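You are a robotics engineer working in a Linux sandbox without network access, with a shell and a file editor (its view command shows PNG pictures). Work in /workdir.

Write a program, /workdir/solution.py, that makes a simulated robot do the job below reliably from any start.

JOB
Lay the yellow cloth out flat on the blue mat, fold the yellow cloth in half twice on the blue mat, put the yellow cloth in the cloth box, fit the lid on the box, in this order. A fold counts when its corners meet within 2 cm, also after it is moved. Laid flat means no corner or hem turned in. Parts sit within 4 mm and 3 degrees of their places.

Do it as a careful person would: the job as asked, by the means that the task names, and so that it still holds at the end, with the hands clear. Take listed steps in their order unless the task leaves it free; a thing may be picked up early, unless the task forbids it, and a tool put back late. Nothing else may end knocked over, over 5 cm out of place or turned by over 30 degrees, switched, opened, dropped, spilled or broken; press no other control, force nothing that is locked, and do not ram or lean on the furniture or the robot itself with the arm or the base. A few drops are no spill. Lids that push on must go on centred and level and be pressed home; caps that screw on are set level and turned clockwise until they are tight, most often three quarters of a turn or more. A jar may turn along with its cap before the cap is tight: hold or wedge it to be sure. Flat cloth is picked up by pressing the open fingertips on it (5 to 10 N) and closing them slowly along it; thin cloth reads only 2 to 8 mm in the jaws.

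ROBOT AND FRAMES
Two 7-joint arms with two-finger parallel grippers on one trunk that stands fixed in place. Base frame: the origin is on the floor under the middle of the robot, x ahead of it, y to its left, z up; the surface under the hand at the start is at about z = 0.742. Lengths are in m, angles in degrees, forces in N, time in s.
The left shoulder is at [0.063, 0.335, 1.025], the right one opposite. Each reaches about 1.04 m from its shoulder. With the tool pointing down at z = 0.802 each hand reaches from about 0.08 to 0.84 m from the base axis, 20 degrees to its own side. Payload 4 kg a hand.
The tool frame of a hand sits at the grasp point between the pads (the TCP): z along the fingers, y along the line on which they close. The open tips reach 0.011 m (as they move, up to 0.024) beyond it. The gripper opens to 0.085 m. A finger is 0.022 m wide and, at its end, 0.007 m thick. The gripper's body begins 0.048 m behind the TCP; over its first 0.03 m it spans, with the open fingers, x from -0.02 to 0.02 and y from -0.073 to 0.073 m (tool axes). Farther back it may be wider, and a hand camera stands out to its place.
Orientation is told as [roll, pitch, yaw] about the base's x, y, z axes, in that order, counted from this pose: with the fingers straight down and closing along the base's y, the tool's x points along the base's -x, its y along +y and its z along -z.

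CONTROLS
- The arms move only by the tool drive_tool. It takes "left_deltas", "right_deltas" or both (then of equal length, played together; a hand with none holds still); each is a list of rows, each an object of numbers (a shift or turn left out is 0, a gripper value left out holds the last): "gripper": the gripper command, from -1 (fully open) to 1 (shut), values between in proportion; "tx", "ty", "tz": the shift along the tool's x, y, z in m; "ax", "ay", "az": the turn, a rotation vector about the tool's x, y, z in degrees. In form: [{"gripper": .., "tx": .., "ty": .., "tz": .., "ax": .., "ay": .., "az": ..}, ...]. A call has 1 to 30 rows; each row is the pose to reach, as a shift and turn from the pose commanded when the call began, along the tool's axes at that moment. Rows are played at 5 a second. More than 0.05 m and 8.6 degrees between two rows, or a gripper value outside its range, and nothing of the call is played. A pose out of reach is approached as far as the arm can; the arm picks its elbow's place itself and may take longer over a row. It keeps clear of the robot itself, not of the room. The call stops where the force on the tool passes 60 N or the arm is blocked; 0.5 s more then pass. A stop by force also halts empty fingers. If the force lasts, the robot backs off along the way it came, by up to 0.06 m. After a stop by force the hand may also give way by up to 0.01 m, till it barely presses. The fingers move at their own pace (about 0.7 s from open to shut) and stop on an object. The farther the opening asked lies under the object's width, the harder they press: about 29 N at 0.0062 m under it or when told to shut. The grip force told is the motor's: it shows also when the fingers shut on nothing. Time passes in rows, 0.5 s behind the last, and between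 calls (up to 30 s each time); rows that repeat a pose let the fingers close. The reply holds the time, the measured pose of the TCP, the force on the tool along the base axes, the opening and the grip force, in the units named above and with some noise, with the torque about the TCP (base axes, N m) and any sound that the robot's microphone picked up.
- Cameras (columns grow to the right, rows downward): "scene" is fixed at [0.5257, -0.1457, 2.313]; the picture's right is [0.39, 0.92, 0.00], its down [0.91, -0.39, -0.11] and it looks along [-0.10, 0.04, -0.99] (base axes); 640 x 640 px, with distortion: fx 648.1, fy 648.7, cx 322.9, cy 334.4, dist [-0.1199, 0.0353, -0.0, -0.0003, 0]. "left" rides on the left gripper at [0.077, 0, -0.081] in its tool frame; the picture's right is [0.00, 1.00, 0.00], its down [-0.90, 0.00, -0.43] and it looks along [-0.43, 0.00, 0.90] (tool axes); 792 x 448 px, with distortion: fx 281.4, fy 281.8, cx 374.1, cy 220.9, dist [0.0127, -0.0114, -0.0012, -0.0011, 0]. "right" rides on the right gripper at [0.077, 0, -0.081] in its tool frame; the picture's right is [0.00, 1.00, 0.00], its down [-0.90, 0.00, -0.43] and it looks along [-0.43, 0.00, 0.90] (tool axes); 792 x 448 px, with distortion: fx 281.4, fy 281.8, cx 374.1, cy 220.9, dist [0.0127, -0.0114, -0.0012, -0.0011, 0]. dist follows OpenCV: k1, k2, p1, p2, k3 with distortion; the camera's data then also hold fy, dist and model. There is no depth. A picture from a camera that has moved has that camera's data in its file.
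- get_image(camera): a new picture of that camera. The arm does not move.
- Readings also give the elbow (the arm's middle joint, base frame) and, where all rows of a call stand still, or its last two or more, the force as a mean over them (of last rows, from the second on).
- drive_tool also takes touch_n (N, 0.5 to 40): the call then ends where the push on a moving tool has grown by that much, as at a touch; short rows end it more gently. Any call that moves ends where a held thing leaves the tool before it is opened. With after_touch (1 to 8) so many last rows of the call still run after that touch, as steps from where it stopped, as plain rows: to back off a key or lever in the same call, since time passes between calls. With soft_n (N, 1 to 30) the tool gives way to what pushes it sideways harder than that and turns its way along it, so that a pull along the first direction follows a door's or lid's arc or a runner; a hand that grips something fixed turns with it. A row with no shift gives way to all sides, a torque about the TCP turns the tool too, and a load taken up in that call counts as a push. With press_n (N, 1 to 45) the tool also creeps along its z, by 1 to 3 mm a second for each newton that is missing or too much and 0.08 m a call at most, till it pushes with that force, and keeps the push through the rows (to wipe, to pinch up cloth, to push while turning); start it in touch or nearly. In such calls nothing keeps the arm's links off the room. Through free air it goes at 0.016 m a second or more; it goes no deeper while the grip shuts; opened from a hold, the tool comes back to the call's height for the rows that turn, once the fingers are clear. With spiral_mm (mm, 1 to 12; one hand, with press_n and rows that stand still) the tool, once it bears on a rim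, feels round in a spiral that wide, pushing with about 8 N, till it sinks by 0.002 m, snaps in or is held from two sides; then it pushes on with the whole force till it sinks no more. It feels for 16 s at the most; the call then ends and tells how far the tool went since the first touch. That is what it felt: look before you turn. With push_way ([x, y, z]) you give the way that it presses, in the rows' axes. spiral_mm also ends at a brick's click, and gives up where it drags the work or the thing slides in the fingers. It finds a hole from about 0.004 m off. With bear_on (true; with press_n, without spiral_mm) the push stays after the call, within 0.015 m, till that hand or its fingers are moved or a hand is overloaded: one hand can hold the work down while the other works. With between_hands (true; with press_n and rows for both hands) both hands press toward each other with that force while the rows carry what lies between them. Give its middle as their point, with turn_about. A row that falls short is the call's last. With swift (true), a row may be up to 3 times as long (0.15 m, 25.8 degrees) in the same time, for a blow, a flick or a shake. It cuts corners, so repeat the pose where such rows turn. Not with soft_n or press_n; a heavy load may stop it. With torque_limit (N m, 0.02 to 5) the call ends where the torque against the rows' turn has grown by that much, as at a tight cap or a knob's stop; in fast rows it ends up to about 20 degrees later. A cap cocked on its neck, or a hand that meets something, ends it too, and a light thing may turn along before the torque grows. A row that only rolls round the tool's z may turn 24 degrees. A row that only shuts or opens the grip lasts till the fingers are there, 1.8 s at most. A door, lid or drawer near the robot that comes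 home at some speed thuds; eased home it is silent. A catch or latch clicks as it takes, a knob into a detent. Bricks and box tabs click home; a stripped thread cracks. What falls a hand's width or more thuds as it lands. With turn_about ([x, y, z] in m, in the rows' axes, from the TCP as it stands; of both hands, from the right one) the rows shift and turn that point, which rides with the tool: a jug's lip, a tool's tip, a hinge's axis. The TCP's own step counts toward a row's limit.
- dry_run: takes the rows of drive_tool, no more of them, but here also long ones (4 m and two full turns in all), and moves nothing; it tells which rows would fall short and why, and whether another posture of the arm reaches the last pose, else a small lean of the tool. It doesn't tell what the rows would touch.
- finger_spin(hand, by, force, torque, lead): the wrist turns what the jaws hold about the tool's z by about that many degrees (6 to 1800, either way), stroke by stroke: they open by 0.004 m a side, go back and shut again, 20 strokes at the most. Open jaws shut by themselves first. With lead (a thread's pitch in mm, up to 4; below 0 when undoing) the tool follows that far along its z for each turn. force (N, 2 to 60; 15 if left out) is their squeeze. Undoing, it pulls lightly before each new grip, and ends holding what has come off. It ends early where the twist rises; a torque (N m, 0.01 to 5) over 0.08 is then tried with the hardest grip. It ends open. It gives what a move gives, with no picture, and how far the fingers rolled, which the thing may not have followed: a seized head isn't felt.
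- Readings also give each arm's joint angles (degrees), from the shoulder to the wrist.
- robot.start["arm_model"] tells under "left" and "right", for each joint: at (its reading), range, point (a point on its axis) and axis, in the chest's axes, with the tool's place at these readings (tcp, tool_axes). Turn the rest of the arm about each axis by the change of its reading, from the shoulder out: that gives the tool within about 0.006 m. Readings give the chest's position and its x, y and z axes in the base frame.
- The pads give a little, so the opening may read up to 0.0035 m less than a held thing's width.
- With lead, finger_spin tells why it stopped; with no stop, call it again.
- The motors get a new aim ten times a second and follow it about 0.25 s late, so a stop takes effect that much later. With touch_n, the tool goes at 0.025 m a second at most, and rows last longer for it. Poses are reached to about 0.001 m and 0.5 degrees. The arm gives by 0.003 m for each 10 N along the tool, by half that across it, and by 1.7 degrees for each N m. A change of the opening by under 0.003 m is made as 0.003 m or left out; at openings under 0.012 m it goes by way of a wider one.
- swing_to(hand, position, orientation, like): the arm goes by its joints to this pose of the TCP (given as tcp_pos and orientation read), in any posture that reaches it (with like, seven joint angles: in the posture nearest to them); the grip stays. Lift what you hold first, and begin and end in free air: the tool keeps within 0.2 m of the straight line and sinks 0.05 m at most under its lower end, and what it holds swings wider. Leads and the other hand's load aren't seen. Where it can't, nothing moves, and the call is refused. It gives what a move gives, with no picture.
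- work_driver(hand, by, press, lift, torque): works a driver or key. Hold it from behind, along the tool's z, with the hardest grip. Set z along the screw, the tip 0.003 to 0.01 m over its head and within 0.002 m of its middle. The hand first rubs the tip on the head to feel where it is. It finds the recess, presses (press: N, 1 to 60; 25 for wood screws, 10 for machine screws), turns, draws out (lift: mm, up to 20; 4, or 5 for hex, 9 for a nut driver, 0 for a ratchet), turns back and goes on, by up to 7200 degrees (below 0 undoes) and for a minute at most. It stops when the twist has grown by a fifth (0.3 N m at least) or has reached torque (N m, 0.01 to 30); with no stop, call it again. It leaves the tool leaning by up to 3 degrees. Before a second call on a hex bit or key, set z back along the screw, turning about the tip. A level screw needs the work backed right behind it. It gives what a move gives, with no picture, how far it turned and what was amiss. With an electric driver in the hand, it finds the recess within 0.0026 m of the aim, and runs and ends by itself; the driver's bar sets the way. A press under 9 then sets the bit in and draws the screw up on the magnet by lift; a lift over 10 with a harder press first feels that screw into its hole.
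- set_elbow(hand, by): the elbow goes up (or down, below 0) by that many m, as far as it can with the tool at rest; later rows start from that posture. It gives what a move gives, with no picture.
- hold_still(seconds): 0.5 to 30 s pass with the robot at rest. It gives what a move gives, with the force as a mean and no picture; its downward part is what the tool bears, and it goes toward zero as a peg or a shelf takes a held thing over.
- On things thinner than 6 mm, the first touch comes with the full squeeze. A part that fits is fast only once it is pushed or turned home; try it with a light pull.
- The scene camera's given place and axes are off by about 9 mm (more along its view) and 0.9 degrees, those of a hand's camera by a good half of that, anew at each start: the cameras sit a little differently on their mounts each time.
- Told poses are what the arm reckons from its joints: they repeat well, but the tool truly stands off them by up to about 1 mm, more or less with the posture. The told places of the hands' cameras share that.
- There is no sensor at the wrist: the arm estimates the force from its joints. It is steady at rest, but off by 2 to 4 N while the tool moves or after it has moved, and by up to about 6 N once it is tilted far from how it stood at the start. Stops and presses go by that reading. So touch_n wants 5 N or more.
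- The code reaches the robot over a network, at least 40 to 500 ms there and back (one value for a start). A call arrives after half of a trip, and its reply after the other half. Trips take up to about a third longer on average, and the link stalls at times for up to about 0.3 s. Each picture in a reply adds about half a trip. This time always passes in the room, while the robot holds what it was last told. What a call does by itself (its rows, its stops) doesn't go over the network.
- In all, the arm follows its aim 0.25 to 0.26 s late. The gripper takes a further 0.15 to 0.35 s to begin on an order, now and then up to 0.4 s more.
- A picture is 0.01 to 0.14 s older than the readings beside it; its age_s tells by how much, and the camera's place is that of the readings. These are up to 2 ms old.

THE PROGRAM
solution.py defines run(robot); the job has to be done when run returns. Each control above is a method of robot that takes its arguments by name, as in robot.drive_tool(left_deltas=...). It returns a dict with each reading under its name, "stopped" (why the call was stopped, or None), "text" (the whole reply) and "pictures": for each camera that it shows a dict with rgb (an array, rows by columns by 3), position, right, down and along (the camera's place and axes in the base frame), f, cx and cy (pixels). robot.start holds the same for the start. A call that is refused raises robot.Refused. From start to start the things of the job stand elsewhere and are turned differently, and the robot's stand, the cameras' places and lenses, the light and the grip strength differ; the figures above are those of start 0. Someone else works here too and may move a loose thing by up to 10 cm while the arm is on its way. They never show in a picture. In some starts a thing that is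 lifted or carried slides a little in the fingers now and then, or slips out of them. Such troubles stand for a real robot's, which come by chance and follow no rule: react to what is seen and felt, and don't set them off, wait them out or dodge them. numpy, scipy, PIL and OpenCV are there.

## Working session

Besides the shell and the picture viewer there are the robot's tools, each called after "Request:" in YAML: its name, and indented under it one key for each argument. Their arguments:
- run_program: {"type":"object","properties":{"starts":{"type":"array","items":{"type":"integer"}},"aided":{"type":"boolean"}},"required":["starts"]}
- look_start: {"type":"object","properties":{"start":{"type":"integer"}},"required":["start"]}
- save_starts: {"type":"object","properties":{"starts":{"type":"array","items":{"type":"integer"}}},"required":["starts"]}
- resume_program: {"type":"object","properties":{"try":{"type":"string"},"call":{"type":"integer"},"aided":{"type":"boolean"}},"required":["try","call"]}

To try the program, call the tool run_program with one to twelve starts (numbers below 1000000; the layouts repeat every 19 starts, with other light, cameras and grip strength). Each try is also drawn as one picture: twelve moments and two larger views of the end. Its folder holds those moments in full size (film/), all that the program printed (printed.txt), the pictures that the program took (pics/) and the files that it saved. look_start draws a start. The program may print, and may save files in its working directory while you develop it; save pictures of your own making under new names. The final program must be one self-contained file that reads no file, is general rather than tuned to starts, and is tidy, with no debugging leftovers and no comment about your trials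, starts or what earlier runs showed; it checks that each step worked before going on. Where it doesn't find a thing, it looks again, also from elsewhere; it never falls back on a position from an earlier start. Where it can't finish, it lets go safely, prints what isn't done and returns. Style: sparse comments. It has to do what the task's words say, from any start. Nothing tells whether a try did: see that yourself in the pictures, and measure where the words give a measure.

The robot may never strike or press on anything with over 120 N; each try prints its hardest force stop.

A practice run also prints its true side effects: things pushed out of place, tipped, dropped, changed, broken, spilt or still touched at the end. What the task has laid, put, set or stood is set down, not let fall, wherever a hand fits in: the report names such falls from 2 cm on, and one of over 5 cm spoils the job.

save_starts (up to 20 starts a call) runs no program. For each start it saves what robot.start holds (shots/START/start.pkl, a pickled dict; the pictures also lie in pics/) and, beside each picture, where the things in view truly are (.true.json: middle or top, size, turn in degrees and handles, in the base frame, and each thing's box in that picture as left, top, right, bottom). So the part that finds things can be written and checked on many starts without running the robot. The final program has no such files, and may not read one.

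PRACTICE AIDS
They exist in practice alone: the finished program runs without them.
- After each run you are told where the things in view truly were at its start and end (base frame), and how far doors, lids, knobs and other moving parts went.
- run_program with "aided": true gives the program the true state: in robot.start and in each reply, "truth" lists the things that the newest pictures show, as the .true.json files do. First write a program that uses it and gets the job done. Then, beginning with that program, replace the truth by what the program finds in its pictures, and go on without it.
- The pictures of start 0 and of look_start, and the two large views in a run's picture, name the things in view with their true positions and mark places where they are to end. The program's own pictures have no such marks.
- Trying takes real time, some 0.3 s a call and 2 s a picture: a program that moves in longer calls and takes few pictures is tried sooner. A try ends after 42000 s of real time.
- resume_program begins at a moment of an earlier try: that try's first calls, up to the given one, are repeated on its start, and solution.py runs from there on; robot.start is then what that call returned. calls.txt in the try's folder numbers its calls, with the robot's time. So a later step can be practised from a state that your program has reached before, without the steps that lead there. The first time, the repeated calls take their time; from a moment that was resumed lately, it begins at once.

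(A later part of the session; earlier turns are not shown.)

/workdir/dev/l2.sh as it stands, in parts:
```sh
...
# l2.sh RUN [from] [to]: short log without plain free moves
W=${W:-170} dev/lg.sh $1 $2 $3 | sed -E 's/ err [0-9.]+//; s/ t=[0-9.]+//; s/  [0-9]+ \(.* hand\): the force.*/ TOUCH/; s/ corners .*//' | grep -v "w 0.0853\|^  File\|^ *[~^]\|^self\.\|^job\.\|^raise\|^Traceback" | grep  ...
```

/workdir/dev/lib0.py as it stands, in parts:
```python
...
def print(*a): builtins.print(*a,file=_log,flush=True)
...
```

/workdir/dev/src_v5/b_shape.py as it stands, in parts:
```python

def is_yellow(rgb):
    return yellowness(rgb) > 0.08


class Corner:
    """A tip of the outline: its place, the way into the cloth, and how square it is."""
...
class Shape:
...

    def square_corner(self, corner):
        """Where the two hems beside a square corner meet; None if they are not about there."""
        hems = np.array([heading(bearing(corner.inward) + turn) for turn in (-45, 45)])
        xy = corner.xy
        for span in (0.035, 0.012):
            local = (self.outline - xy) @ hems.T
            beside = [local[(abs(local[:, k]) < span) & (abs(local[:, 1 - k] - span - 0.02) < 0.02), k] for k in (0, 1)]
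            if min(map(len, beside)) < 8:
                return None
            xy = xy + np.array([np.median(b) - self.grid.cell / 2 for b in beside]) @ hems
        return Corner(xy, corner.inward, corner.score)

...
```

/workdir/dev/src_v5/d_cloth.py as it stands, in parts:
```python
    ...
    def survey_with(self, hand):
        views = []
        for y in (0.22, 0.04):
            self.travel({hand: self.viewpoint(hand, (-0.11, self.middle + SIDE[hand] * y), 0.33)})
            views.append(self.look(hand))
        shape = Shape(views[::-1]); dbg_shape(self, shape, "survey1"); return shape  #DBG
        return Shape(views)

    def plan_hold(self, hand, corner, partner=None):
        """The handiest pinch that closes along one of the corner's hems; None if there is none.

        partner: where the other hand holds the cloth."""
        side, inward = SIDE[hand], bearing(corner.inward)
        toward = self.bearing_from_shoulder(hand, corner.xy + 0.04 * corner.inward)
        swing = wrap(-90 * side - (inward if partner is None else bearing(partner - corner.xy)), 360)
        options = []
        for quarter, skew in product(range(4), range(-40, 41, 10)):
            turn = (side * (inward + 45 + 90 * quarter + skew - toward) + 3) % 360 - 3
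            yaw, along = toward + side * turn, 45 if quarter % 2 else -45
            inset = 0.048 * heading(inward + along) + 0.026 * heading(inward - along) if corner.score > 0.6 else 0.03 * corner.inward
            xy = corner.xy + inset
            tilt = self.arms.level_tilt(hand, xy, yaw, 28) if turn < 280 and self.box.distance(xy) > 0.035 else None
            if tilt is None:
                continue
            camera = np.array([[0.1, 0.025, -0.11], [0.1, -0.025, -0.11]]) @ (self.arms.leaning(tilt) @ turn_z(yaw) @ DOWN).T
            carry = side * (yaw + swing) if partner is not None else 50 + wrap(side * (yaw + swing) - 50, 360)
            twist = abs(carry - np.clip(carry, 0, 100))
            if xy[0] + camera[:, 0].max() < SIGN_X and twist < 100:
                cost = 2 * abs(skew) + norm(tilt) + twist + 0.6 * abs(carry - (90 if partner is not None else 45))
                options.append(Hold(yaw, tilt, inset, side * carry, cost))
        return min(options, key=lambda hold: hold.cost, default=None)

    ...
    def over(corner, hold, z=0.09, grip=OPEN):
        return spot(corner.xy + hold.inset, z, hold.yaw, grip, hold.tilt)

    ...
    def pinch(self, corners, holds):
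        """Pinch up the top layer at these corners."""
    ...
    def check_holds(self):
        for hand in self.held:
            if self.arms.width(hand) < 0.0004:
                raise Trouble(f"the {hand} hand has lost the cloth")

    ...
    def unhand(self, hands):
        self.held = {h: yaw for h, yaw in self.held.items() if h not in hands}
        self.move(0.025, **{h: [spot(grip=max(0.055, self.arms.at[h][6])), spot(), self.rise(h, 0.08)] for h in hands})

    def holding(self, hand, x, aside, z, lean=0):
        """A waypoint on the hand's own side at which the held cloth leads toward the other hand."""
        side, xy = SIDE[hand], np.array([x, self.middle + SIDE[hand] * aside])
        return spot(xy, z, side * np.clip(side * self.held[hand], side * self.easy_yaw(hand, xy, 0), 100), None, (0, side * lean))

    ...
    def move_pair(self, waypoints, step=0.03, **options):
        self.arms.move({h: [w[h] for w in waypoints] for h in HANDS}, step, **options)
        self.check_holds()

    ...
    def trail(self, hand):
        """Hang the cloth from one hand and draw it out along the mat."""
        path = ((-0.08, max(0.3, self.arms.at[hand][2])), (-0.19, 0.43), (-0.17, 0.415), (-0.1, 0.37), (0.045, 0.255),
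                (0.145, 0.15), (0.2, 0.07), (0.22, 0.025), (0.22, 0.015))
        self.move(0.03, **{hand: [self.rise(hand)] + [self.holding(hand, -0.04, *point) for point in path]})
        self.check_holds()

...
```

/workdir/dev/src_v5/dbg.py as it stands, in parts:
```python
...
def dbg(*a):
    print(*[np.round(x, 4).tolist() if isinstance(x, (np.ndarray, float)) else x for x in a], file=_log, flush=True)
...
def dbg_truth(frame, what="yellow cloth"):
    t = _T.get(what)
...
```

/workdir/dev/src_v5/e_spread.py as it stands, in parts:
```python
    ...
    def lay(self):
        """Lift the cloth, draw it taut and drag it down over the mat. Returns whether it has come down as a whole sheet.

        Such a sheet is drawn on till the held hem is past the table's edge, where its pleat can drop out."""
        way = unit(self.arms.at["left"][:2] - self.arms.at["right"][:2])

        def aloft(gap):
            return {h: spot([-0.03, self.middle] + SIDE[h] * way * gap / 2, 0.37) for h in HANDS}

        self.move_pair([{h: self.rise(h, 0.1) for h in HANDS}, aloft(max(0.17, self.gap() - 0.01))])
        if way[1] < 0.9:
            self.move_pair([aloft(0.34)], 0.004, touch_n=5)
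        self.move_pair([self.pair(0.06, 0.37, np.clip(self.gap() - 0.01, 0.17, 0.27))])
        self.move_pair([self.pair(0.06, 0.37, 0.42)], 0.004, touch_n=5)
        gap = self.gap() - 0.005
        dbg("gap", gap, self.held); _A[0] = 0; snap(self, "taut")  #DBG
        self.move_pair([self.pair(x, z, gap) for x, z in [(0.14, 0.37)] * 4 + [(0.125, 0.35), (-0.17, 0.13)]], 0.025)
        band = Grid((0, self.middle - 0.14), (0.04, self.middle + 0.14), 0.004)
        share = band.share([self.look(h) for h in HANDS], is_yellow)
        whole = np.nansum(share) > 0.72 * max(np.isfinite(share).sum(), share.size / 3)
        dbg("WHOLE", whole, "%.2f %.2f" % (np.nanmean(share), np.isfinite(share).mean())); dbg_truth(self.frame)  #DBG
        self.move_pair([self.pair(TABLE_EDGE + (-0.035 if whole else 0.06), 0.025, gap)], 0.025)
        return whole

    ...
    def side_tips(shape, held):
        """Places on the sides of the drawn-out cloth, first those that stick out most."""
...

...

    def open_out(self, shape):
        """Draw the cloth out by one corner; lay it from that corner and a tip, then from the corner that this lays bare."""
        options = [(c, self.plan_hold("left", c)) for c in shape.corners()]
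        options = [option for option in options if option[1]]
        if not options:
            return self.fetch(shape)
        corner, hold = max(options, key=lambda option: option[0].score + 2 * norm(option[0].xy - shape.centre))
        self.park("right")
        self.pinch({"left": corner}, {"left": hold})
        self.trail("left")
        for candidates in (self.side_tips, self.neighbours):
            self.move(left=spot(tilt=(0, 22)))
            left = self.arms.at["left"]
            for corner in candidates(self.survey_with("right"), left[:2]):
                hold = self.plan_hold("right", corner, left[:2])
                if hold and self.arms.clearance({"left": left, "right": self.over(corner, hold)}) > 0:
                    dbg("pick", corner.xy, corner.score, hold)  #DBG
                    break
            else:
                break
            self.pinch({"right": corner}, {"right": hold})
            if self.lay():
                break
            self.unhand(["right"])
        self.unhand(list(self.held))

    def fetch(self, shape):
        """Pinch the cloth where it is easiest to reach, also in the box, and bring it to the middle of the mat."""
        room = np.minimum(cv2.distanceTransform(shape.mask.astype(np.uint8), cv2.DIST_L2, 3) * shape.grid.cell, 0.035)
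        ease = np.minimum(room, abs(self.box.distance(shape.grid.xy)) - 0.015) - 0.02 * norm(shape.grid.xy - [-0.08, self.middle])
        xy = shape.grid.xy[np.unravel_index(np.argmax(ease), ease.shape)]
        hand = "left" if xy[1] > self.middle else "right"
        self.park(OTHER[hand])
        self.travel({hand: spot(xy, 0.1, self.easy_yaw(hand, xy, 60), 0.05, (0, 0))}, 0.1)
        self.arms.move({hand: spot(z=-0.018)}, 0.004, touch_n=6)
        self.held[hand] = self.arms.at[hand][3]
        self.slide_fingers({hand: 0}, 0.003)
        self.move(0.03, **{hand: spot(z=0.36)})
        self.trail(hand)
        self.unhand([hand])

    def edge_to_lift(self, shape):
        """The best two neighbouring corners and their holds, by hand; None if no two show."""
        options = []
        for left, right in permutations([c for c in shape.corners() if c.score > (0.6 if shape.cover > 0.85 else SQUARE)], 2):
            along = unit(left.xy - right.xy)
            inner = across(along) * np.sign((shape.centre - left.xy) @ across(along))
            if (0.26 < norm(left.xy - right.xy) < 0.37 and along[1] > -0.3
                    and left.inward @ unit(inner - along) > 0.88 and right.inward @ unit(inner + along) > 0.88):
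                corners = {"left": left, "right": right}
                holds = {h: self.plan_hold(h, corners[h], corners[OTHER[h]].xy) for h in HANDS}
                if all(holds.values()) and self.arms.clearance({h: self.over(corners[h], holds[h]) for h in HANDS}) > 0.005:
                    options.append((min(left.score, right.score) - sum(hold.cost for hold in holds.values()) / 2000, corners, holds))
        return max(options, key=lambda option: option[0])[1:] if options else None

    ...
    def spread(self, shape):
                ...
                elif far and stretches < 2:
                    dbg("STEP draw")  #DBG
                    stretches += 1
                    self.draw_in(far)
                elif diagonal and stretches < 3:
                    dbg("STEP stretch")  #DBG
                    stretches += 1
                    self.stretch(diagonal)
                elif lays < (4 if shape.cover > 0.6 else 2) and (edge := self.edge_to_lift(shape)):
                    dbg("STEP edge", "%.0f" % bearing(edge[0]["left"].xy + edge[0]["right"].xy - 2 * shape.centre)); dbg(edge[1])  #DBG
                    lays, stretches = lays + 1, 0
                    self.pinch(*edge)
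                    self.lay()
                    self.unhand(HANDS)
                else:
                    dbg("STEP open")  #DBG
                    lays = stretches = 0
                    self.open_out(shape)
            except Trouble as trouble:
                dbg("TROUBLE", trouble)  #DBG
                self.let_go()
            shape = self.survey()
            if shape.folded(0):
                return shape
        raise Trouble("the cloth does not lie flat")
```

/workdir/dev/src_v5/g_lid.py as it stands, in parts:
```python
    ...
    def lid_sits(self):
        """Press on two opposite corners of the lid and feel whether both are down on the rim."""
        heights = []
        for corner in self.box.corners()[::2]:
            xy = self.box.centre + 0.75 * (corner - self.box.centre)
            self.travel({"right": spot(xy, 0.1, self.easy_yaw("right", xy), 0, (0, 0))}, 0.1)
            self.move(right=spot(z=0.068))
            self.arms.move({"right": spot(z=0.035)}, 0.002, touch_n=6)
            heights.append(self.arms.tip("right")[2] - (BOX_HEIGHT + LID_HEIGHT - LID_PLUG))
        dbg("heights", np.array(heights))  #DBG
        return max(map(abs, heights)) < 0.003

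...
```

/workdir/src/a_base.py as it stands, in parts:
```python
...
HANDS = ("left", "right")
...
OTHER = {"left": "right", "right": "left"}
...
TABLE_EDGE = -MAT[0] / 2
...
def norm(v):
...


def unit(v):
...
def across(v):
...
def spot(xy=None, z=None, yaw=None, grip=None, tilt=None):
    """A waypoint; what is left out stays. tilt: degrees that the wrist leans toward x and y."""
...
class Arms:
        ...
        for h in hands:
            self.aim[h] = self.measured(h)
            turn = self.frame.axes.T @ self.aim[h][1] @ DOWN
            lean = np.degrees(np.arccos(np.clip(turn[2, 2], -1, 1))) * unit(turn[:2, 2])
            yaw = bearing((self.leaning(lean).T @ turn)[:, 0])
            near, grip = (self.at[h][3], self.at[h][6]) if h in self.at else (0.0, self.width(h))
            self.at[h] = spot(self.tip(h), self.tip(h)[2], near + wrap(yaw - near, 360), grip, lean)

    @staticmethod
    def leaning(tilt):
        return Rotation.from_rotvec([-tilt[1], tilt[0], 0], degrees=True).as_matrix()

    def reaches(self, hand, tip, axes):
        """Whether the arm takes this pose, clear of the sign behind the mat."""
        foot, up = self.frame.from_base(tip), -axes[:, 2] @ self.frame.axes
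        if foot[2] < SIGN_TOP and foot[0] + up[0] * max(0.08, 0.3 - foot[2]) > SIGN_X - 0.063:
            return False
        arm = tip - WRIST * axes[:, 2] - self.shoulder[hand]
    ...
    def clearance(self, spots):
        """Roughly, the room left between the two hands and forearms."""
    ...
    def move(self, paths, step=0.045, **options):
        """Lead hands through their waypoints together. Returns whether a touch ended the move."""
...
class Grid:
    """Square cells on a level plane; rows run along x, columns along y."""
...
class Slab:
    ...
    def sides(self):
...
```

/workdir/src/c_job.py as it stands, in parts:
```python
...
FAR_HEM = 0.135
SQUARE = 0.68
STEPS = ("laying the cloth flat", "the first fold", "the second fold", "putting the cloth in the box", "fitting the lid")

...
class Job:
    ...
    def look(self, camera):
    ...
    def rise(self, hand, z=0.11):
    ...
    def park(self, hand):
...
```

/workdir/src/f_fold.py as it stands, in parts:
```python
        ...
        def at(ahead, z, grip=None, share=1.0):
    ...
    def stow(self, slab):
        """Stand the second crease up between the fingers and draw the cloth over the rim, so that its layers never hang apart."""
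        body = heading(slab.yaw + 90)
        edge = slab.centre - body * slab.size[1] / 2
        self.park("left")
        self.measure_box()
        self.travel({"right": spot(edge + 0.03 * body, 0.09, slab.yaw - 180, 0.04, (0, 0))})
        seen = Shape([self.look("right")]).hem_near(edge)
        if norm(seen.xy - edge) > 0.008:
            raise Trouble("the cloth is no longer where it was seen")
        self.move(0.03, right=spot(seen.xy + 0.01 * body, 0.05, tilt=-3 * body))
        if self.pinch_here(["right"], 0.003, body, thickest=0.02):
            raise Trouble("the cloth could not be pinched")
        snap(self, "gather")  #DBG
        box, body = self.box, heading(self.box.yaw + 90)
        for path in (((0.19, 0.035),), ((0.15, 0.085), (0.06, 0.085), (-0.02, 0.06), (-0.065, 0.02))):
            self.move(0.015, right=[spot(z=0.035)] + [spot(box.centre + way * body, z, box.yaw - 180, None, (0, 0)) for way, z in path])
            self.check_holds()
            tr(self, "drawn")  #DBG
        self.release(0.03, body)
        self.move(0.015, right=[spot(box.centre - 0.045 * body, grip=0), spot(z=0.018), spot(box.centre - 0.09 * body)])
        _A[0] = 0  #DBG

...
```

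View /tmp/a.png

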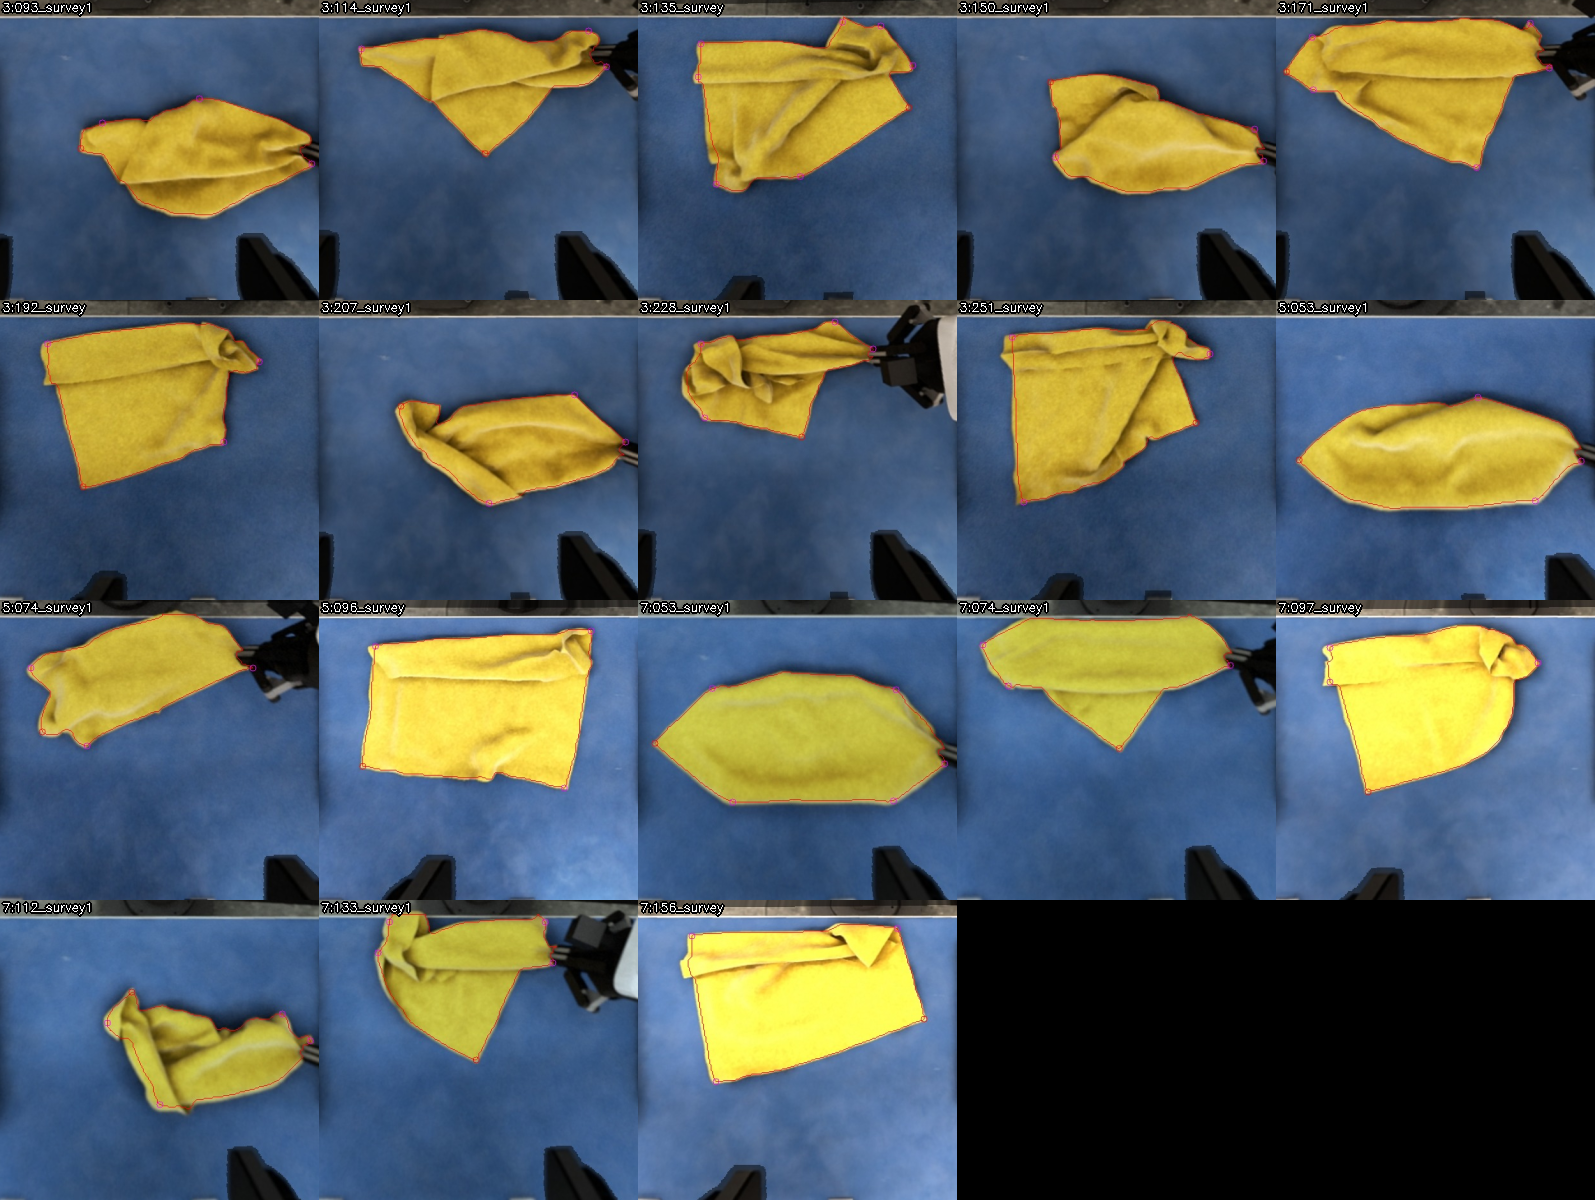

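```bash
cd /workdir && grep -h -A1 "^WHOLE" runs/054_start*/log.txt | grep -v '^--' | paste - - | python3 -c "
import sys,re
for l in sys.stdin:
    p=l.split(); k=eval(re.search(r'\[\[.*\]\]',l)[0])
    if float(p[2])>0.25: print(p[1],p[2],p[3],sorted([(round(x*100),round(y*100),round(z*100)) for x,y,z in k])[2:])
"; cat dev/mock.py | head -60; cat build.py; ls runs/054_start3 runs/054_start3/pics | head -80 | tr '\n' ' '
```

```text
False 0.28 1.00 [(-6, -19, 0), (3, 15, 0)]
True 0.84 1.00 [(-1, 19, 0), (5, -13, 1)]
True 1.00 0.62 [(3, 22, 1), (5, -13, 0)]
True 0.91 1.00 [(4, 21, 0), (5, -11, 0)]
True 0.96 0.88 [(2, -16, 0), (5, 18, 0)]
False 0.63 0.94 [(-1, -10, 1), (-1, 13, 0)]
False 0.26 1.00 [(-15, 20, 11), (4, -5, 0)]
True 1.00 0.66 [(4, 20, 0), (5, -13, 0)]
True 0.94 1.00 [(2, -14, 0), (4, 20, 0)]
False 0.47 1.00 [(1, -8, 0), (4, 13, 0)]
False 0.61 0.84 [(1, 21, 0), (4, -7, 0)]
False 0.66 0.96 [(-2, 15, 0), (3, -12, 0)]
False 0.28 1.00 [(-6, 11, 0), (2, -10, 0)]
False 0.67 0.92 [(-3, 12, 0), (2, -11, 2)]
False 0.38 0.86 [(-7, 8, 1), (1, -10, 0)]
False 0.33 1.00 [(-10, 22, 0), (2, -8, 0)]
False 0.45 1.00 [(-8, 18, 1), (4, -10, 1)]
True 1.00 0.76 [(3, -11, 0), (4, 22, 1)]
False 0.39 1.00 [(0, -13, 0), (2, 19, 0)]
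True 1.00 0.87 [(4, -12, 0), (4, 21, 0)]
False 0.55 1.00 [(-1, -16, 0), (3, 19, 0)]
True 0.84 0.99 [(1, 17, 0), (3, -9, 0)]
False 0.35 1.00 [(-2, -18, 0), (1, 13, 2)]
True 0.75 0.96 [(-1, 17, 0), (2, -14, 0)]
False 0.27 1.00 [(-14, 11, 0), (3, -6, 0)]
True 1.00 0.73 [(5, -15, 1), (6, 20, 0)]
True 0.75 0.79 [(-12, 3, 5), (1, 8, 1)]
False 0.33 1.00 [(-11, 11, 0), (3, -8, 0)]
# smoke test with a kinematic robot and drawn pictures of a flat polygon
import sys; sys.path.insert(0,'/workdir/dev')
import off; from off import *
import pickle, traceback
class Refused(Exception): pass
class Mock:
    Refused=Refused
    def __init__(s,n):
        s.start=pickle.load(open(f'/workdir/shots/{n}/start.pkl','rb')); s.r=dict(s.start); s.calls=0
    def pose(s,h): return np.array(s.r[h+'_tcp_pos'],float),Rotation.from_euler('xyz',s.r[h+'_orientation'],degrees=True).as_matrix()@DOWN
    def put(s,h,p,R): s.r[h+'_tcp_pos']=p; s.r[h+'_orientation']=Rotation.from_matrix(R@DOWN).as_euler('xyz',degrees=True)
    def drive_tool(s,**k):
        s.calls+=1; s.r['stopped']=None; s.r['text']=''
        for h in HANDS:
            rows=k.get(h+'_deltas')
            if not rows: continue
            assert len(rows)<=30
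            p,R=s.pose(h); lp,lR=p,R
            for row in rows:
                v=np.array([row.get(x,0) for x in ('tx','ty','tz','ax','ay','az')]); assert np.isfinite(v).all()
                q,Q=p+R@v[:3],R@Rotation.from_rotvec(v[3:],degrees=True).as_matrix()
                if norm(q-lp)>0.05 or Rotation.from_matrix(lR.T@Q).magnitude()>np.radians(8.6): raise Refused('row too long')
                lp,lR=q,Q; s.put(h,q,Q)
                if 'gripper' in row: s.r[h+'_grip_width']=max(0.004,(1-row['gripper'])/2*OPEN)
                if 'touch_n' in k and (q+TIP*Q[:,2])[2]<TABLE_Z: s.r['stopped']='as was asked'; break
        return dict(s.r)
    def hold_still(s,**k): return dict(s.r)
    def swing_to(s,hand,position,orientation,like): s.r[hand+'_tcp_pos']=position; s.r[hand+'_orientation']=orientation; return dict(s.r)
    def get_image(s,camera):
        p,R=s.pose(camera); pic=dict(s.start['pictures'][camera])
        pic.update(position=p+R@[0.077,0,-0.081],right=R@[0,1,0],down=R@[-0.9026,0,-0.4305],along=R@[-0.4305,0,0.9026],dist=np.zeros(5))
        v=View(pic,s.job.frame,np.zeros(6)); u,w=np.meshgrid(np.arange(792),np.arange(448))
        xy=v.land(np.stack([(u-v.centre[0])/v.focal[0],(w-v.centre[1])/v.focal[1],u*0+1],-1),0)
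        m=np.zeros((1400,1400),np.uint8); cv2.fillPoly(m,[np.int32(s.poly*1000+700)],1)
        ins=cv2.remap(m,np.float32(xy*1000+700),None,cv2.INTER_NEAREST)>0
        pic['rgb']=np.where(ins[...,None],[200,170,40],[40,70,130]); return {'pictures':{camera:pic}}
def job(n=1,run='031_start1'):
    r=Mock(n); j=Job(r); r.job=j; fr,s=state(run); j.frame.origin,j.frame.axes=fr.origin,fr.axes
    j.lid=Slab(LID_PARK,0,LID,0.01,0.01); j.box=Slab(*s['box'],BOX,0.002,BOX_HEIGHT); j.measure_box=lambda:None
    for h in HANDS: j.arms.swing_home(h)
    return r,j
if __name__=='__main__':
    sq=lambda c,yaw,size: Slab(c,yaw,size,0,0).corners()
    for name,poly,f in (('spread',sq((-0.03,0.03),10,0.33),lambda j:j.spread(j.survey())),('spread2',sq((-0.03,0.03),40,(0.15,0.3)),lambda j:j.open_out(j.survey())),
        ('fetch',sq((-0.05,-0.34),0,0.18),lambda j:j.fetch(j.survey())),('f1',sq((-0.03,0.03),3,0.35),lambda j:j.fold_once(j.survey().folded(0))),
        ('f2',sq((-0.03,0.03),20,(0.178,0.35)),lambda j:j.fold_again(j.survey().folded(1))),('stow',sq((-0.03,0.03),20,0.178),lambda j:j.stow(j.survey().folded(2))),('w',sq((0,0),0,0.2),lambda j:j.withdraw())):
        r,j=job(); r.poly=poly
        try: f(j); print(name,'ok',r.calls)
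        except Trouble as t: print(name,'trouble',t,r.calls); j.let_go()
        except Exception: print(name); traceback.print_exc()
import sys, re, glob, json, pickle
final = '--final' in sys.argv
mains = [a for a in sys.argv[1:] if not a.startswith('--')]
parts = sorted(glob.glob('/workdir/src/[a-z]_*.py'))
parts += mains
text = ''.join(open(p).read() for p in parts)
if final:
    text = ''.join(l for l in text.splitlines(True) if '#DBG' not in l)
else:
    extra = open('/workdir/src/dbg.py').read()
    for a in sys.argv:
        if a.startswith('--resume='):
            run, call = a[9:].split(':'); call = int(call)
            st = json.load(open(f'/workdir/runs/{run}/state.json'))
            if 'origin' not in st: st = st[str(max([int(k) for k in st if int(k) <= call + 2] or [min(map(int, st))]))]
            am = pickle.load(open('/workdir/shots/%d/start.pkl' % (int(run.split('start')[1]) % 19), 'rb'))['arm_model']
            st.update(call=call, arm_model={h: {'point': [list(map(float, p)) for p in am[h]['point']]} for h in ('left', 'right')})
            extra += 'RESUME = ' + repr(st) + '\n'
    text = text.replace('\nclass Trouble(', extra + '\nclass Trouble(', 1)
compile(text, 'solution.py', 'exec')
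open('/workdir/solution.py', 'w').write(text)
print(len(text.splitlines()), 'lines')
runs/054_start3: calls.txt film film.png log.txt m038_survey.jpg m041_close.jpg m053_survey1.jpg m055_close.jpg m074_survey1.jpg m078_survey.jpg m081_close.jpg m093_survey1.jpg m095_close.jpg m114_survey1.jpg m116_close.jpg m135_survey.jpg m138_close.jpg m150_survey1.jpg m152_close.jpg m171_survey1.jpg m173_close.jpg m192_survey.jpg m195_close.jpg m207_survey1.jpg m209_close.jpg m228_survey1.jpg m230_close.jpg m251_survey.jpg m253_close.jpg m254_close.jpg m273_survey.jpg m282_survey.jpg m284_edge.jpg m285_edge.jpg m301_survey.jpg m318_edge.jpg m319_edge.jpg m335_survey.jpg m356_boxed.jpg pics printed.txt r064_taut_r.jpg r104_taut_r.jpg r126_taut_r.jpg r161_taut_r.jpg r183_taut_r.jpg r218_taut_r.jpg r240_taut_r.jpg r265_taut_r.jpg r292_pinch_r.jpg r296_hang_r.jpg r326_pinch_r.jpg r330_hang_r.jpg r346_gather_r.jpg r357_boxed_r.jpg solution.py state.json  runs/054_start3/pics: 000_left.json 000_left.png 000_right.json 000_right.png 000_scene.json 000_scene.png 006_left.json 006_left.png 007_right.json 007_right.png 009_left.json 009_left.png 010_right.json 010_right.png 013_left.json 013_left.png 014_right.json 014_right.png 016_left.json 016_left.png 
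```

```bash
cd /workdir && cp -r src dev/src_v6 && python3 - <<'EOF'
import sys; sys.path.insert(0,'dev'); from ed import *
sub(B,'''    def square_corner(self, corner):''','''    def hem_ends(self, corner):
        """Where the two hems beside a corner cease to run straight, as if there were corners."""
        loop = np.roll(self.outline, -np.argmin(norm(self.outline - corner.xy)), 0)
        for path in (loop, loop[::-1]):
            for k in range(20, len(path)):
                way = unit(path[k] - corner.xy)
                if abs((path[:k] - corner.xy) @ across(way)).max() > 0.014 or unit(path[k] - path[k - 12]) @ way < 0.85:
                    break
            yield Corner(path[k - 8], unit(across(way) * np.sign(corner.inward @ across(way)) - way), HEM)

    def square_corner(self, corner):''')
sub(B,'''

def is_yellow(rgb):''','''

SQUARE, HEM = 0.68, 0.6


def is_yellow(rgb):''')
sub(C,'SQUARE = 0.68\n','')
sub(D,'''    def plan_hold(self, hand, corner, partner=None):
        """The handiest pinch that closes along one of the corner's hems; None if there is none.
''','''    def holds(self, hand, corner, partner=None):
        """The pinches that close about along one of the corner's hems, the handiest first.
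''')
sub(D,'if corner.score > 0.6 else','if corner.score >= HEM else')
sub(D,'return min(options, key=lambda hold: hold.cost, default=None)','''return sorted(options, key=lambda hold: hold.cost)

    def two_holds(self, corners):
        """The handiest pinches, by hand, that leave each other room; None if there are none."""
        pairs = product(*(self.holds(h, corners[h], corners[OTHER[h]].xy)[:14] for h in HANDS))
        for pair in sorted(pairs, key=lambda pair: pair[0].cost + pair[1].cost):
            holds = dict(zip(HANDS, pair))
            if self.arms.clearance({h: self.over(corners[h], holds[h]) for h in HANDS}) > 0.005:
                return holds
        return None''')
cut(D,'        path = ((-0.08, max(0.3','        self.check_holds()','''        path = ((-0.02, -0.06, max(0.3, self.arms.at[hand][2])), (0.07, -0.19, 0.45), (0.06, -0.17, 0.44),
                (-0.04, 0.0, 0.29), (-0.135, 0.16, 0.11), (-0.17, 0.22, 0.025), (-0.17, 0.22, 0.015))
        self.move(0.03, **{hand: [self.rise(hand)] + [self.holding(hand, *point) for point in path]})
''')
cut(E,'        self.move_pair([self.pair(x, z, gap) for x, z in [(0.14','    @staticmethod\n    def side_tips','''        self.move_pair([self.pair(x, z, gap) for x, z in [(0.14, 0.37)] * 4 + [(0.135, 0.31), (-0.1, 0.13)]], 0.025)
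        whole = gap > 0.24 and self.covers((0.065, self.middle - 0.14), (0.105, self.middle + 0.14))
        self.move_pair([self.pair(TABLE_EDGE + (-0.035 if whole else 0.05), 0.025, gap)], 0.025)
        self.unhand(HANDS)

    def covers(self, low, high):
        share = Grid(low, high, 0.004).share([self.look(h) for h in HANDS], is_yellow)
        dbg("WHOLE", "%.2f %.2f" % (np.nanmean(share), np.isfinite(share).mean())); dbg_truth(self.frame)  #DBG
        return np.nansum(share) > 0.8 * max(np.isfinite(share).sum(), share.size / 3)

''')
sub(E,'''drag it down over the mat. Returns whether it has come down as a whole sheet.

        Such a sheet is''','''drag it down over the mat.

        What comes down as a whole sheet is''')
cut(E,'    @staticmethod\n    def neighbours','    def fetch','''    def open_out(self, shape):
        """Draw the cloth out by one corner, then lay it from that corner and one of its sides."""
        options = [(c, hold) for c in shape.corners() for hold in self.holds("left", c)[:1]]
        if not options:
            return self.fetch(shape)
        corner, hold = max(options, key=lambda option: option[0].score + 2 * norm(option[0].xy - shape.centre))
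        self.park("right")
        self.pinch({"left": corner}, {"left": hold})
        self.trail("left")
        self.move(left=spot(tilt=(0, 22)))
        left = self.arms.at["left"]
        for corner in self.side_tips(self.survey_with("right"), left[:2]):
            for hold in self.holds("right", corner, left[:2])[:6]:
                if self.arms.clearance({"left": left, "right": self.over(corner, hold)}) > 0:
                    dbg("pick", corner.xy, corner.score, hold)  #DBG
                    self.pinch({"right": corner}, {"right": hold})
                    return self.lay()
        self.unhand(["left"])

''')
cut(E,'    def edge_to_lift','    @staticmethod\n    def far_corners','''    def hem_to_lift(self, shape):
        """The ends of the best stretch of hem that begins at a square corner, and their holds; None if none shows."""
        corners = [c for c in shape.corners() if c.score > (HEM if shape.cover > 0.85 else SQUARE)]
        pairs = list(permutations(corners, 2)) + [pair for c in corners for end in shape.hem_ends(c) for pair in ((c, end), (end, c))]
        options = []
        for left, right in pairs:
            length, along = norm(left.xy - right.xy), unit(left.xy - right.xy)
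            inner = across(along) * np.sign((shape.centre - left.xy) @ across(along))
            if 0.19 < length < 0.37 and along[1] > -0.3 and min(left.inward @ unit(inner - along), right.inward @ unit(inner + along)) > 0.88:
                ends = {"left": left, "right": right}
                if holds := self.two_holds(ends):
                    options.append((2 * length + min(left.score, right.score) - sum(hold.cost for hold in holds.values()) / 2000, ends, holds))
        return max(options, key=lambda option: option[0])[1:] if options else None

''')
cut(E,'                elif lays < (4','                else:\n                    dbg("STEP open")','''                elif lays < (6 if shape.cover > 0.6 else 3) and (hem := self.hem_to_lift(shape)):
                    dbg("STEP", "hem" if min(c.score for c in hem[0].values()) == HEM else "edge", "%.0f" % (100 * norm(hem[0]["left"].xy - hem[0]["right"].xy))); dbg([c.xy for c in hem[0].values()], hem[1])  #DBG
                    lays, stretches = lays + 1, 0
                    self.pinch(*hem)
                    self.lay()
''')
sub(G,'return max(map(abs, heights)) < 0.003','return -0.006 < min(heights) and max(heights) < 0.003')
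EOF
cat dev/off.py; grep -h "^heights" runs/*/log.txt; grep -h "^seat" runs/*/log.txt; python3 build.py && python3 dev/mock.py
```

```text
# offline helpers: load the sources, a run's state and its pictures
import glob,json,re,sys,types,os
src=''.join(open(f).read() for f in sorted(glob.glob('/workdir/src/[a-z]_*.py')))
src='\n'.join(l for l in src.split('\n') if '#DBG' not in l)
exec(compile(src,'src','exec'))
def state(run,call=10**9):
    S=json.load(open(f'/workdir/runs/{run}/state.json')); k=max([int(c) for c in S if int(c)<=call] or [min(map(int,S))]); s=S[str(k)]
    fr=Frame(); fr.origin,fr.axes=np.array(s['origin']),np.array(s['axes']); return fr,s
def view(run,name):
    fr,s=state(run); cam=name.split('_')[1]
    p=json.load(open(f'/workdir/runs/{run}/pics/{name}.json')); p['rgb']=cv2.imread(f'/workdir/runs/{run}/pics/{name}.png')[...,::-1]
    return View(p,fr,np.array(s['mounts'][cam]),cam if cam!='scene' else None)
def pic_of(run,call):
    calls=[x.split() for x in open(f'/workdir/runs/{run}/calls.txt') if x[0].isdigit()]
    pics=sorted((p for p in glob.glob(f'/workdir/runs/{run}/pics/*.png') if '/000_' not in p),key=lambda p:int(os.path.basename(p).split('_')[0]))
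    ks=[int(x[0]) for x in calls if x[3].startswith('get_image')][-len(pics):]
    return os.path.basename(pics[max(i for i,k in enumerate(ks) if k<=call)])[:-4]
def view_at(run,call): return view(run,pic_of(run,call))
heights [0.0007, -0.0015]
heights [-0.0032, -0.0028]
heights [-0.0033, -0.0027]
heights [-0.0022, -0.0021]
seat [-0.0526, -0.3454, 0.0577] 0.056
seat [-0.0466, -0.345, 0.0554] 0.056
seat [-0.0474, -0.3466, 0.0548] 0.056
seat [-0.048, -0.3496, 0.067] 0.056
seat [-0.0542, -0.3479, 0.0631] 0.056
seat [-0.0563, -0.3449, 0.059] 0.056
seat [-0.046, -0.3406, 0.057] 0.056
seat [-0.0458, -0.3448, 0.0554] 0.056
1501 lines
spread trouble the cloth does not lie flat 223
spread2 ok 31
fetch ok 9
f1 ok 14
f2 ok 45
stow ok 17
w ok 7
```

```bash
cd /workdir && for f in $(grep -l "^heights" runs/*/log.txt); do echo $f; grep -E "^(heights|seat|END)|TRUE box lid|TRUE cloth box" $f | tail -8; grep -B1 "^heights" $f | grep '#' | cut -c1-150; grep "as was asked" $f | grep " r " | awk '{print $6}' | tr -d ']' | tr '\n' ' '; echo; done
```

```text
runs/031_start1/log.txt
  TRUE box lid [-0.0679, 0.2782, 0.031] yaw -1.6 tilt 0
  TRUE box lid [-0.069, 0.0422, 0.019] yaw -0.6 tilt 0
  TRUE cloth box [-0.0529, -0.3463, 0.022] yaw 0.4 tilt 0
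  TRUE box lid [-0.0699, 0.0433, 0.031] yaw -0.6 tilt 0
  TRUE box lid [-0.0528, -0.3453, 0.078] yaw 2.4 tilt 0
seat [-0.0526, -0.3454, 0.0577] 0.056
  TRUE box lid [-0.0528, -0.3453, 0.059] yaw 0.4 tilt 1
heights [0.0007, -0.0015]
    #302 t=660.9 r [-0.1474, -0.4384, 0.0475] err 0.0125 yaw -53 F [0.4, -0.3, -1.0] w 0.0 21.2 q [-44, 39, -32, 107, 30, 43, 129] stopped in row 14 (
-0.002 -0.0013 -0.0014 0.001 -0.006 0.0055 0.0577 0.0574 0.0577 0.0497 0.0475 
runs/054_start12/log.txt
  TRUE box lid [-0.0532, -0.3464, 0.064] yaw 0.5 tilt 0
seat [-0.0542, -0.3479, 0.0631] 0.056
  TRUE box lid [-0.0604, -0.3427, 0.065] yaw 1.5 tilt 0
seat [-0.0563, -0.3449, 0.059] 0.056
  TRUE box lid [-0.0625, -0.3398, 0.069] yaw 2.5 tilt 0
seat [-0.046, -0.3406, 0.057] 0.056
  TRUE box lid [-0.0507, -0.3363, 0.057] yaw 1.5 tilt 0
heights [-0.0033, -0.0027]
    #303 t=594.7 r [-0.1401, -0.44, 0.0462] err 0.0112 yaw -31 F [-0.1, 0.6, 0.5] w 0.0 20.7 q [-38, 35, -40, 120, 38, 37, 119] stopped in row 14 (rig
    #378 t=755.2 r [-0.1403, -0.4396, 0.0463] err 0.0113 yaw -31 F [0.2, 1.3, 0.9] w 0.0 21.1 q [-35, 34, -36, 120, 34, 36, 123] stopped in row 14 (ri
-0.0018 0.3708 -0.0024 0.3694 0.3708 -0.0006 -0.0024 0.3699 0.3691 -0.0006 -0.0023 0.0005 -0.0013 -0.0024 0.0056 0.0362 0.0175 0.0548 0.0546 0.0547 0.0458 0.0462 0.0742 0.0176 0.0743 0.0708 0.0667 0.066 0.0569 0.057 0.0457 0.0463 
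runs/054_start7/log.txt
  TRUE box lid [-0.0693, 0.0425, 0.03] yaw -0.4 tilt 0
  TRUE box lid [-0.0454, -0.3456, 0.077] yaw -0.4 tilt 0
seat [-0.0458, -0.3448, 0.0554] 0.056
  TRUE box lid [-0.0454, -0.3456, 0.057] yaw 0.6 tilt 0
heights [-0.0022, -0.0021]
END 5
  TRUE box lid [-0.0443, -0.3436, 0.057] yaw 0.6 tilt 0
  TRUE cloth box [-0.0464, -0.3445, 0.022] yaw -0.4 tilt 0
    #311 t=598.4 r [-0.1401, -0.4401, 0.0469] err 0.0120 yaw -62 F [0.0, 0.6, 1.6] w 0.0 30.7 q [-56, 31, -30, 124, 30, 32, 126] stopped in row 14 (ri
-0.0012 0.3701 -0.0014 0.3698 0.3704 0.0001 0.3691 -0.0011 0.3697 0.3708 -0.0014 0.3698 0.0 -0.0014 -0.0036 -0.0002 -0.0012 0.015 0.0554 0.0551 0.055 0.0468 0.0469 
```

```bash
cd /workdir && cat runs/054_start12/printed.txt | tail -5; ls runs/054_start12 | grep -v jpg; sed -n '/^\[211\]/,$p' runs/054_start12/log.txt | grep -vE "^knob|TRUE cloth" | cut -c1-175 | sed -E 's/ err [0-9.]+//; s/ q \[[^]]*\]//' | awk 'NR>8' | grep -E "w 0.0[0-3]|held|TRUE|seat|TROUBLE|!!" | head -70
```

```text
                 ~~~~~~~~~~~~~~~~~~~~~^^^^^^^^^^^^^^^^^^^
  File "solution.py", line 67, in call
    if _N[0] > _LIMIT[0]: raise RuntimeError("call limit")
                          ^^^^^^^^^^^^^^^^^^^^^^^^^^^^^^^^
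RuntimeError: call limit
calls.txt
film
film.png
log.txt
pics
printed.txt
solution.py
state.json
    #221 t=457.6 l [-0.0819, 0.4296, 0.0289] yaw 95 F [-0.8, -0.0, -2.8] w 0.0313 30.4 
held [-0.08, 0.431] -1.0 0.254 0.0
  TRUE box lid [-0.0817, 0.4271, 0.031] yaw -0.5 tilt 0
    #223 t=462.0 l [-0.0698, 0.0418, 0.0288] yaw 96 F [0.2, 1.2, -1.4] w 0.0313 30.9 
    #224 t=463.8 l [-0.069, 0.0413, 0.017] yaw 96 F [0.8, 1.0, 0.0] w 0.0313 30.9 stopped in row 4 (left hand): the force on the tool
  TRUE box lid [-0.0694, 0.0393, 0.019] yaw 1.5 tilt 0
    #237 t=485.9 r [-0.0703, 0.0387, 0.0176] yaw -29 F [-0.2, 0.8, 1.4] w 0.0316 30.3 
    #238 t=487.8 r [-0.0706, 0.039, 0.0295] yaw -29 F [-0.2, 0.2, -2.6] w 0.0316 30.7 
held [-0.0711, 0.0386] 1.3968 0.2522 0.96
  TRUE box lid [-0.0694, 0.0393, 0.031] yaw 1.5 tilt 0
    #240 t=489.6 r [-0.067, -0.0165, 0.0291] yaw -30 F [0.6, 1.4, -2.2] w 0.0316 31.0 
    #241 t=491.8 r [-0.0609, -0.1092, 0.0757] yaw -30 F [0.9, 1.4, -0.9] w 0.0 24.2 stopped in row 8 (right hand): the held thing lef
TROUBLE stopped in row 8 (right hand): the held thing left the tool; the commanded pose is now the measured one
  TRUE box lid [-0.0616, -0.0695, 0.019] yaw 0.5 tilt 0
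    #254 t=513.7 r [-0.0628, -0.0687, 0.0167] yaw -37 F [-0.3, 1.1, 1.0] w 0.0307 31.0 
    #255 t=514.9 r [-0.0631, -0.0692, 0.0282] yaw -37 F [0.4, 0.5, -2.0] w 0.0307 30.5 
held [-0.0633, -0.0691] 0.3082 0.2509 0.72
  TRUE box lid [-0.0616, -0.0695, 0.031] yaw 0.5 tilt 0
    #257 t=517.2 r [-0.0698, 0.0404, 0.0288] yaw -38 F [-0.4, 0.8, -0.3] w 0.0 22.6 stopped in row 5 (right hand): the held thing le
TROUBLE stopped in row 5 (right hand): the held thing left the tool; the commanded pose is now the measured one
  TRUE box lid [-0.0481, 0.0102, 0.019] yaw -0.5 tilt 0
    #268 t=533.4 r [-0.0505, 0.0103, 0.0173] yaw -32 F [0.3, 1.7, -0.2] w 0.0313 30.5 
    #269 t=534.5 r [-0.0502, 0.01, 0.0296] yaw -32 F [-0.2, 0.7, -2.5] w 0.0313 30.8 
held [-0.0491, 0.009] 0.0744 0.2532 0.94
  TRUE box lid [-0.0481, 0.0102, 0.031] yaw -0.5 tilt 0
    #271 t=536.1 r [-0.0701, 0.0404, 0.0289] yaw -32 F [0.3, -1.2, -2.5] w 0.0313 31.2 
    #272 t=538.0 r [-0.0697, 0.0408, 0.0175] yaw -32 F [0.7, 0.8, -2.2] w 0.0313 30.8 stopped in row 4 (right hand): the force on th
  TRUE box lid [-0.0675, 0.0414, 0.019] yaw -0.5 tilt 0
    #285 t=559.2 r [-0.0689, 0.0408, 0.0161] yaw -29 F [0.3, 0.9, 1.9] w 0.0316 31.0 
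    #286 t=561.1 r [-0.0702, 0.0403, 0.0281] yaw -29 F [0.7, 0.2, -2.8] w 0.0316 30.6 
held [-0.0698, 0.0401] 0.1157 0.2517 0.98
  TRUE box lid [-0.0684, 0.0403, 0.031] yaw -0.5 tilt 0
    #288 t=562.9 r [-0.0673, -0.0169, 0.0283] yaw -29 F [-0.1, 0.7, -2.7] w 0.0316 30.6 
    #289 t=567.7 r [-0.0492, -0.3457, 0.0753] yaw -29 F [0.4, 1.5, -1.6] w 0.0316 30.1 
held [-0.0493, -0.3463] -0.0398 0.2507 0.72
  TRUE box lid [-0.0472, -0.3471, 0.077] yaw -0.5 tilt 0
    #291 t=569.1 r [-0.0466, -0.3461, 0.0753] yaw -29 F [0.7, 0.0, -2.3] w 0.0316 31.0 
    #292 t=571.8 r [-0.0474, -0.3466, 0.0548] yaw -29 F [0.8, 0.1, -1.7] w 0.0316 30.2 stopped in row 10 (right hand): the force 
seat [-0.0474, -0.3466, 0.0548] 0.056
    #293 t=573.6 r [-0.047, -0.3464, 0.0546] yaw -29 F [0.2, 0.2, 1.7] w 0.0316 30.5 stopped in row 5 (right hand): the force on 
    #294 t=574.8 r [-0.0469, -0.3466, 0.0547] yaw -29 F [0.5, -0.5, -1.3] w 0.0316 30.5 stopped in row 2 (right hand): the force 
  TRUE box lid [-0.0442, -0.347, 0.057] yaw -0.5 tilt 0
    #313 t=609.1 r [-0.045, -0.3473, 0.0529] yaw -68 F [-0.4, 1.1, -0.8] w 0.0313 30.8 
    #314 t=610.3 r [-0.0448, -0.3476, 0.0644] yaw -68 F [0.4, 1.0, -2.8] w 0.0313 30.9 
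held [-0.0453, -0.3477] -0.1552 0.2556 0.76
  TRUE box lid [-0.0442, -0.347, 0.069] yaw -0.5 tilt 0
    #316 t=614.4 r [-0.0677, 0.0303, 0.0647] yaw -68 F [0.3, 2.7, -0.8] w 0.0 23.9 stopped in row 16 (right hand): the held thing le
TROUBLE stopped in row 16 (right hand): the held thing left the tool; the commanded pose is now the measured one
  TRUE box lid [-0.0648, -0.0186, 0.019] yaw -1.5 tilt 0
    #327 t=632.7 r [-0.0657, -0.0178, 0.0172] yaw -33 F [-0.2, 1.4, 0.9] w 0.0313 30.8 
    #328 t=633.8 r [-0.0662, -0.0183, 0.0294] yaw -33 F [0.9, 0.7, -2.2] w 0.0313 30.8 
held [-0.0657, -0.0187] -1.4194 0.2524 0.98
  TRUE box lid [-0.0649, -0.0176, 0.031] yaw -1.5 tilt 0
    #330 t=635.7 r [-0.0705, 0.0419, 0.0279] yaw -32 F [-0.3, 0.9, -2.4] w 0.0313 30.8 
    #331 t=637.5 r [-0.0694, 0.0409, 0.0176] yaw -32 F [-0.1, 1.0, -1.6] w 0.0313 30.5 stopped in row 4 (right hand): the force on t
  TRUE box lid [-0.0685, 0.0413, 0.019] yaw -0.5 tilt 0
    #344 t=657.8 r [-0.0698, 0.0419, 0.0173] yaw -29 F [0.5, 0.9, 0.4] w 0.0316 30.9 
    #345 t=658.9 r [-0.0698, 0.0416, 0.03] yaw -29 F [-0.0, 0.7, -3.0] w 0.0316 30.5 
held [-0.0695, 0.041] 0.1486 0.253 1.0
  TRUE box lid [-0.0685, 0.0423, 0.031] yaw -0.5 tilt 0
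    #347 t=660.9 r [-0.0669, -0.0168, 0.0293] yaw -29 F [-0.1, 0.2, -1.5] w 0.0316 30.9 
    #348 t=665.6 r [-0.0471, -0.3457, 0.0754] yaw -29 F [-0.2, 0.8, -2.3] w 0.0316 30.8 
held [-0.0602, -0.3392] 0.2496 0.2278 0.92
  TRUE box lid [-0.0524, -0.3423, 0.065] yaw 0.5 tilt 0
    #350 t=667.0 r [-0.0469, -0.346, 0.0754] yaw -29 F [-0.0, 1.0, -1.8] w 0.0316 30.7 
    #351 t=668.4 r [-0.0462, -0.3458, 0.0743] yaw -29 F [0.6, 0.7, -0.8] w 0.0316 30.4 stopped in row 3 (right hand): the force o
seat [-0.048, -0.3496, 0.067] 0.056
    #353 t=674.6 r [-0.0479, -0.3496, 0.0739] yaw -29 F [0.8, 0.8, -1.4] w 0.0316 30.7 
held [-0.0607, -0.3425] 0.2489 0.2283 0.9
  TRUE box lid [-0.0532, -0.3464, 0.064] yaw 0.5 tilt 0
```

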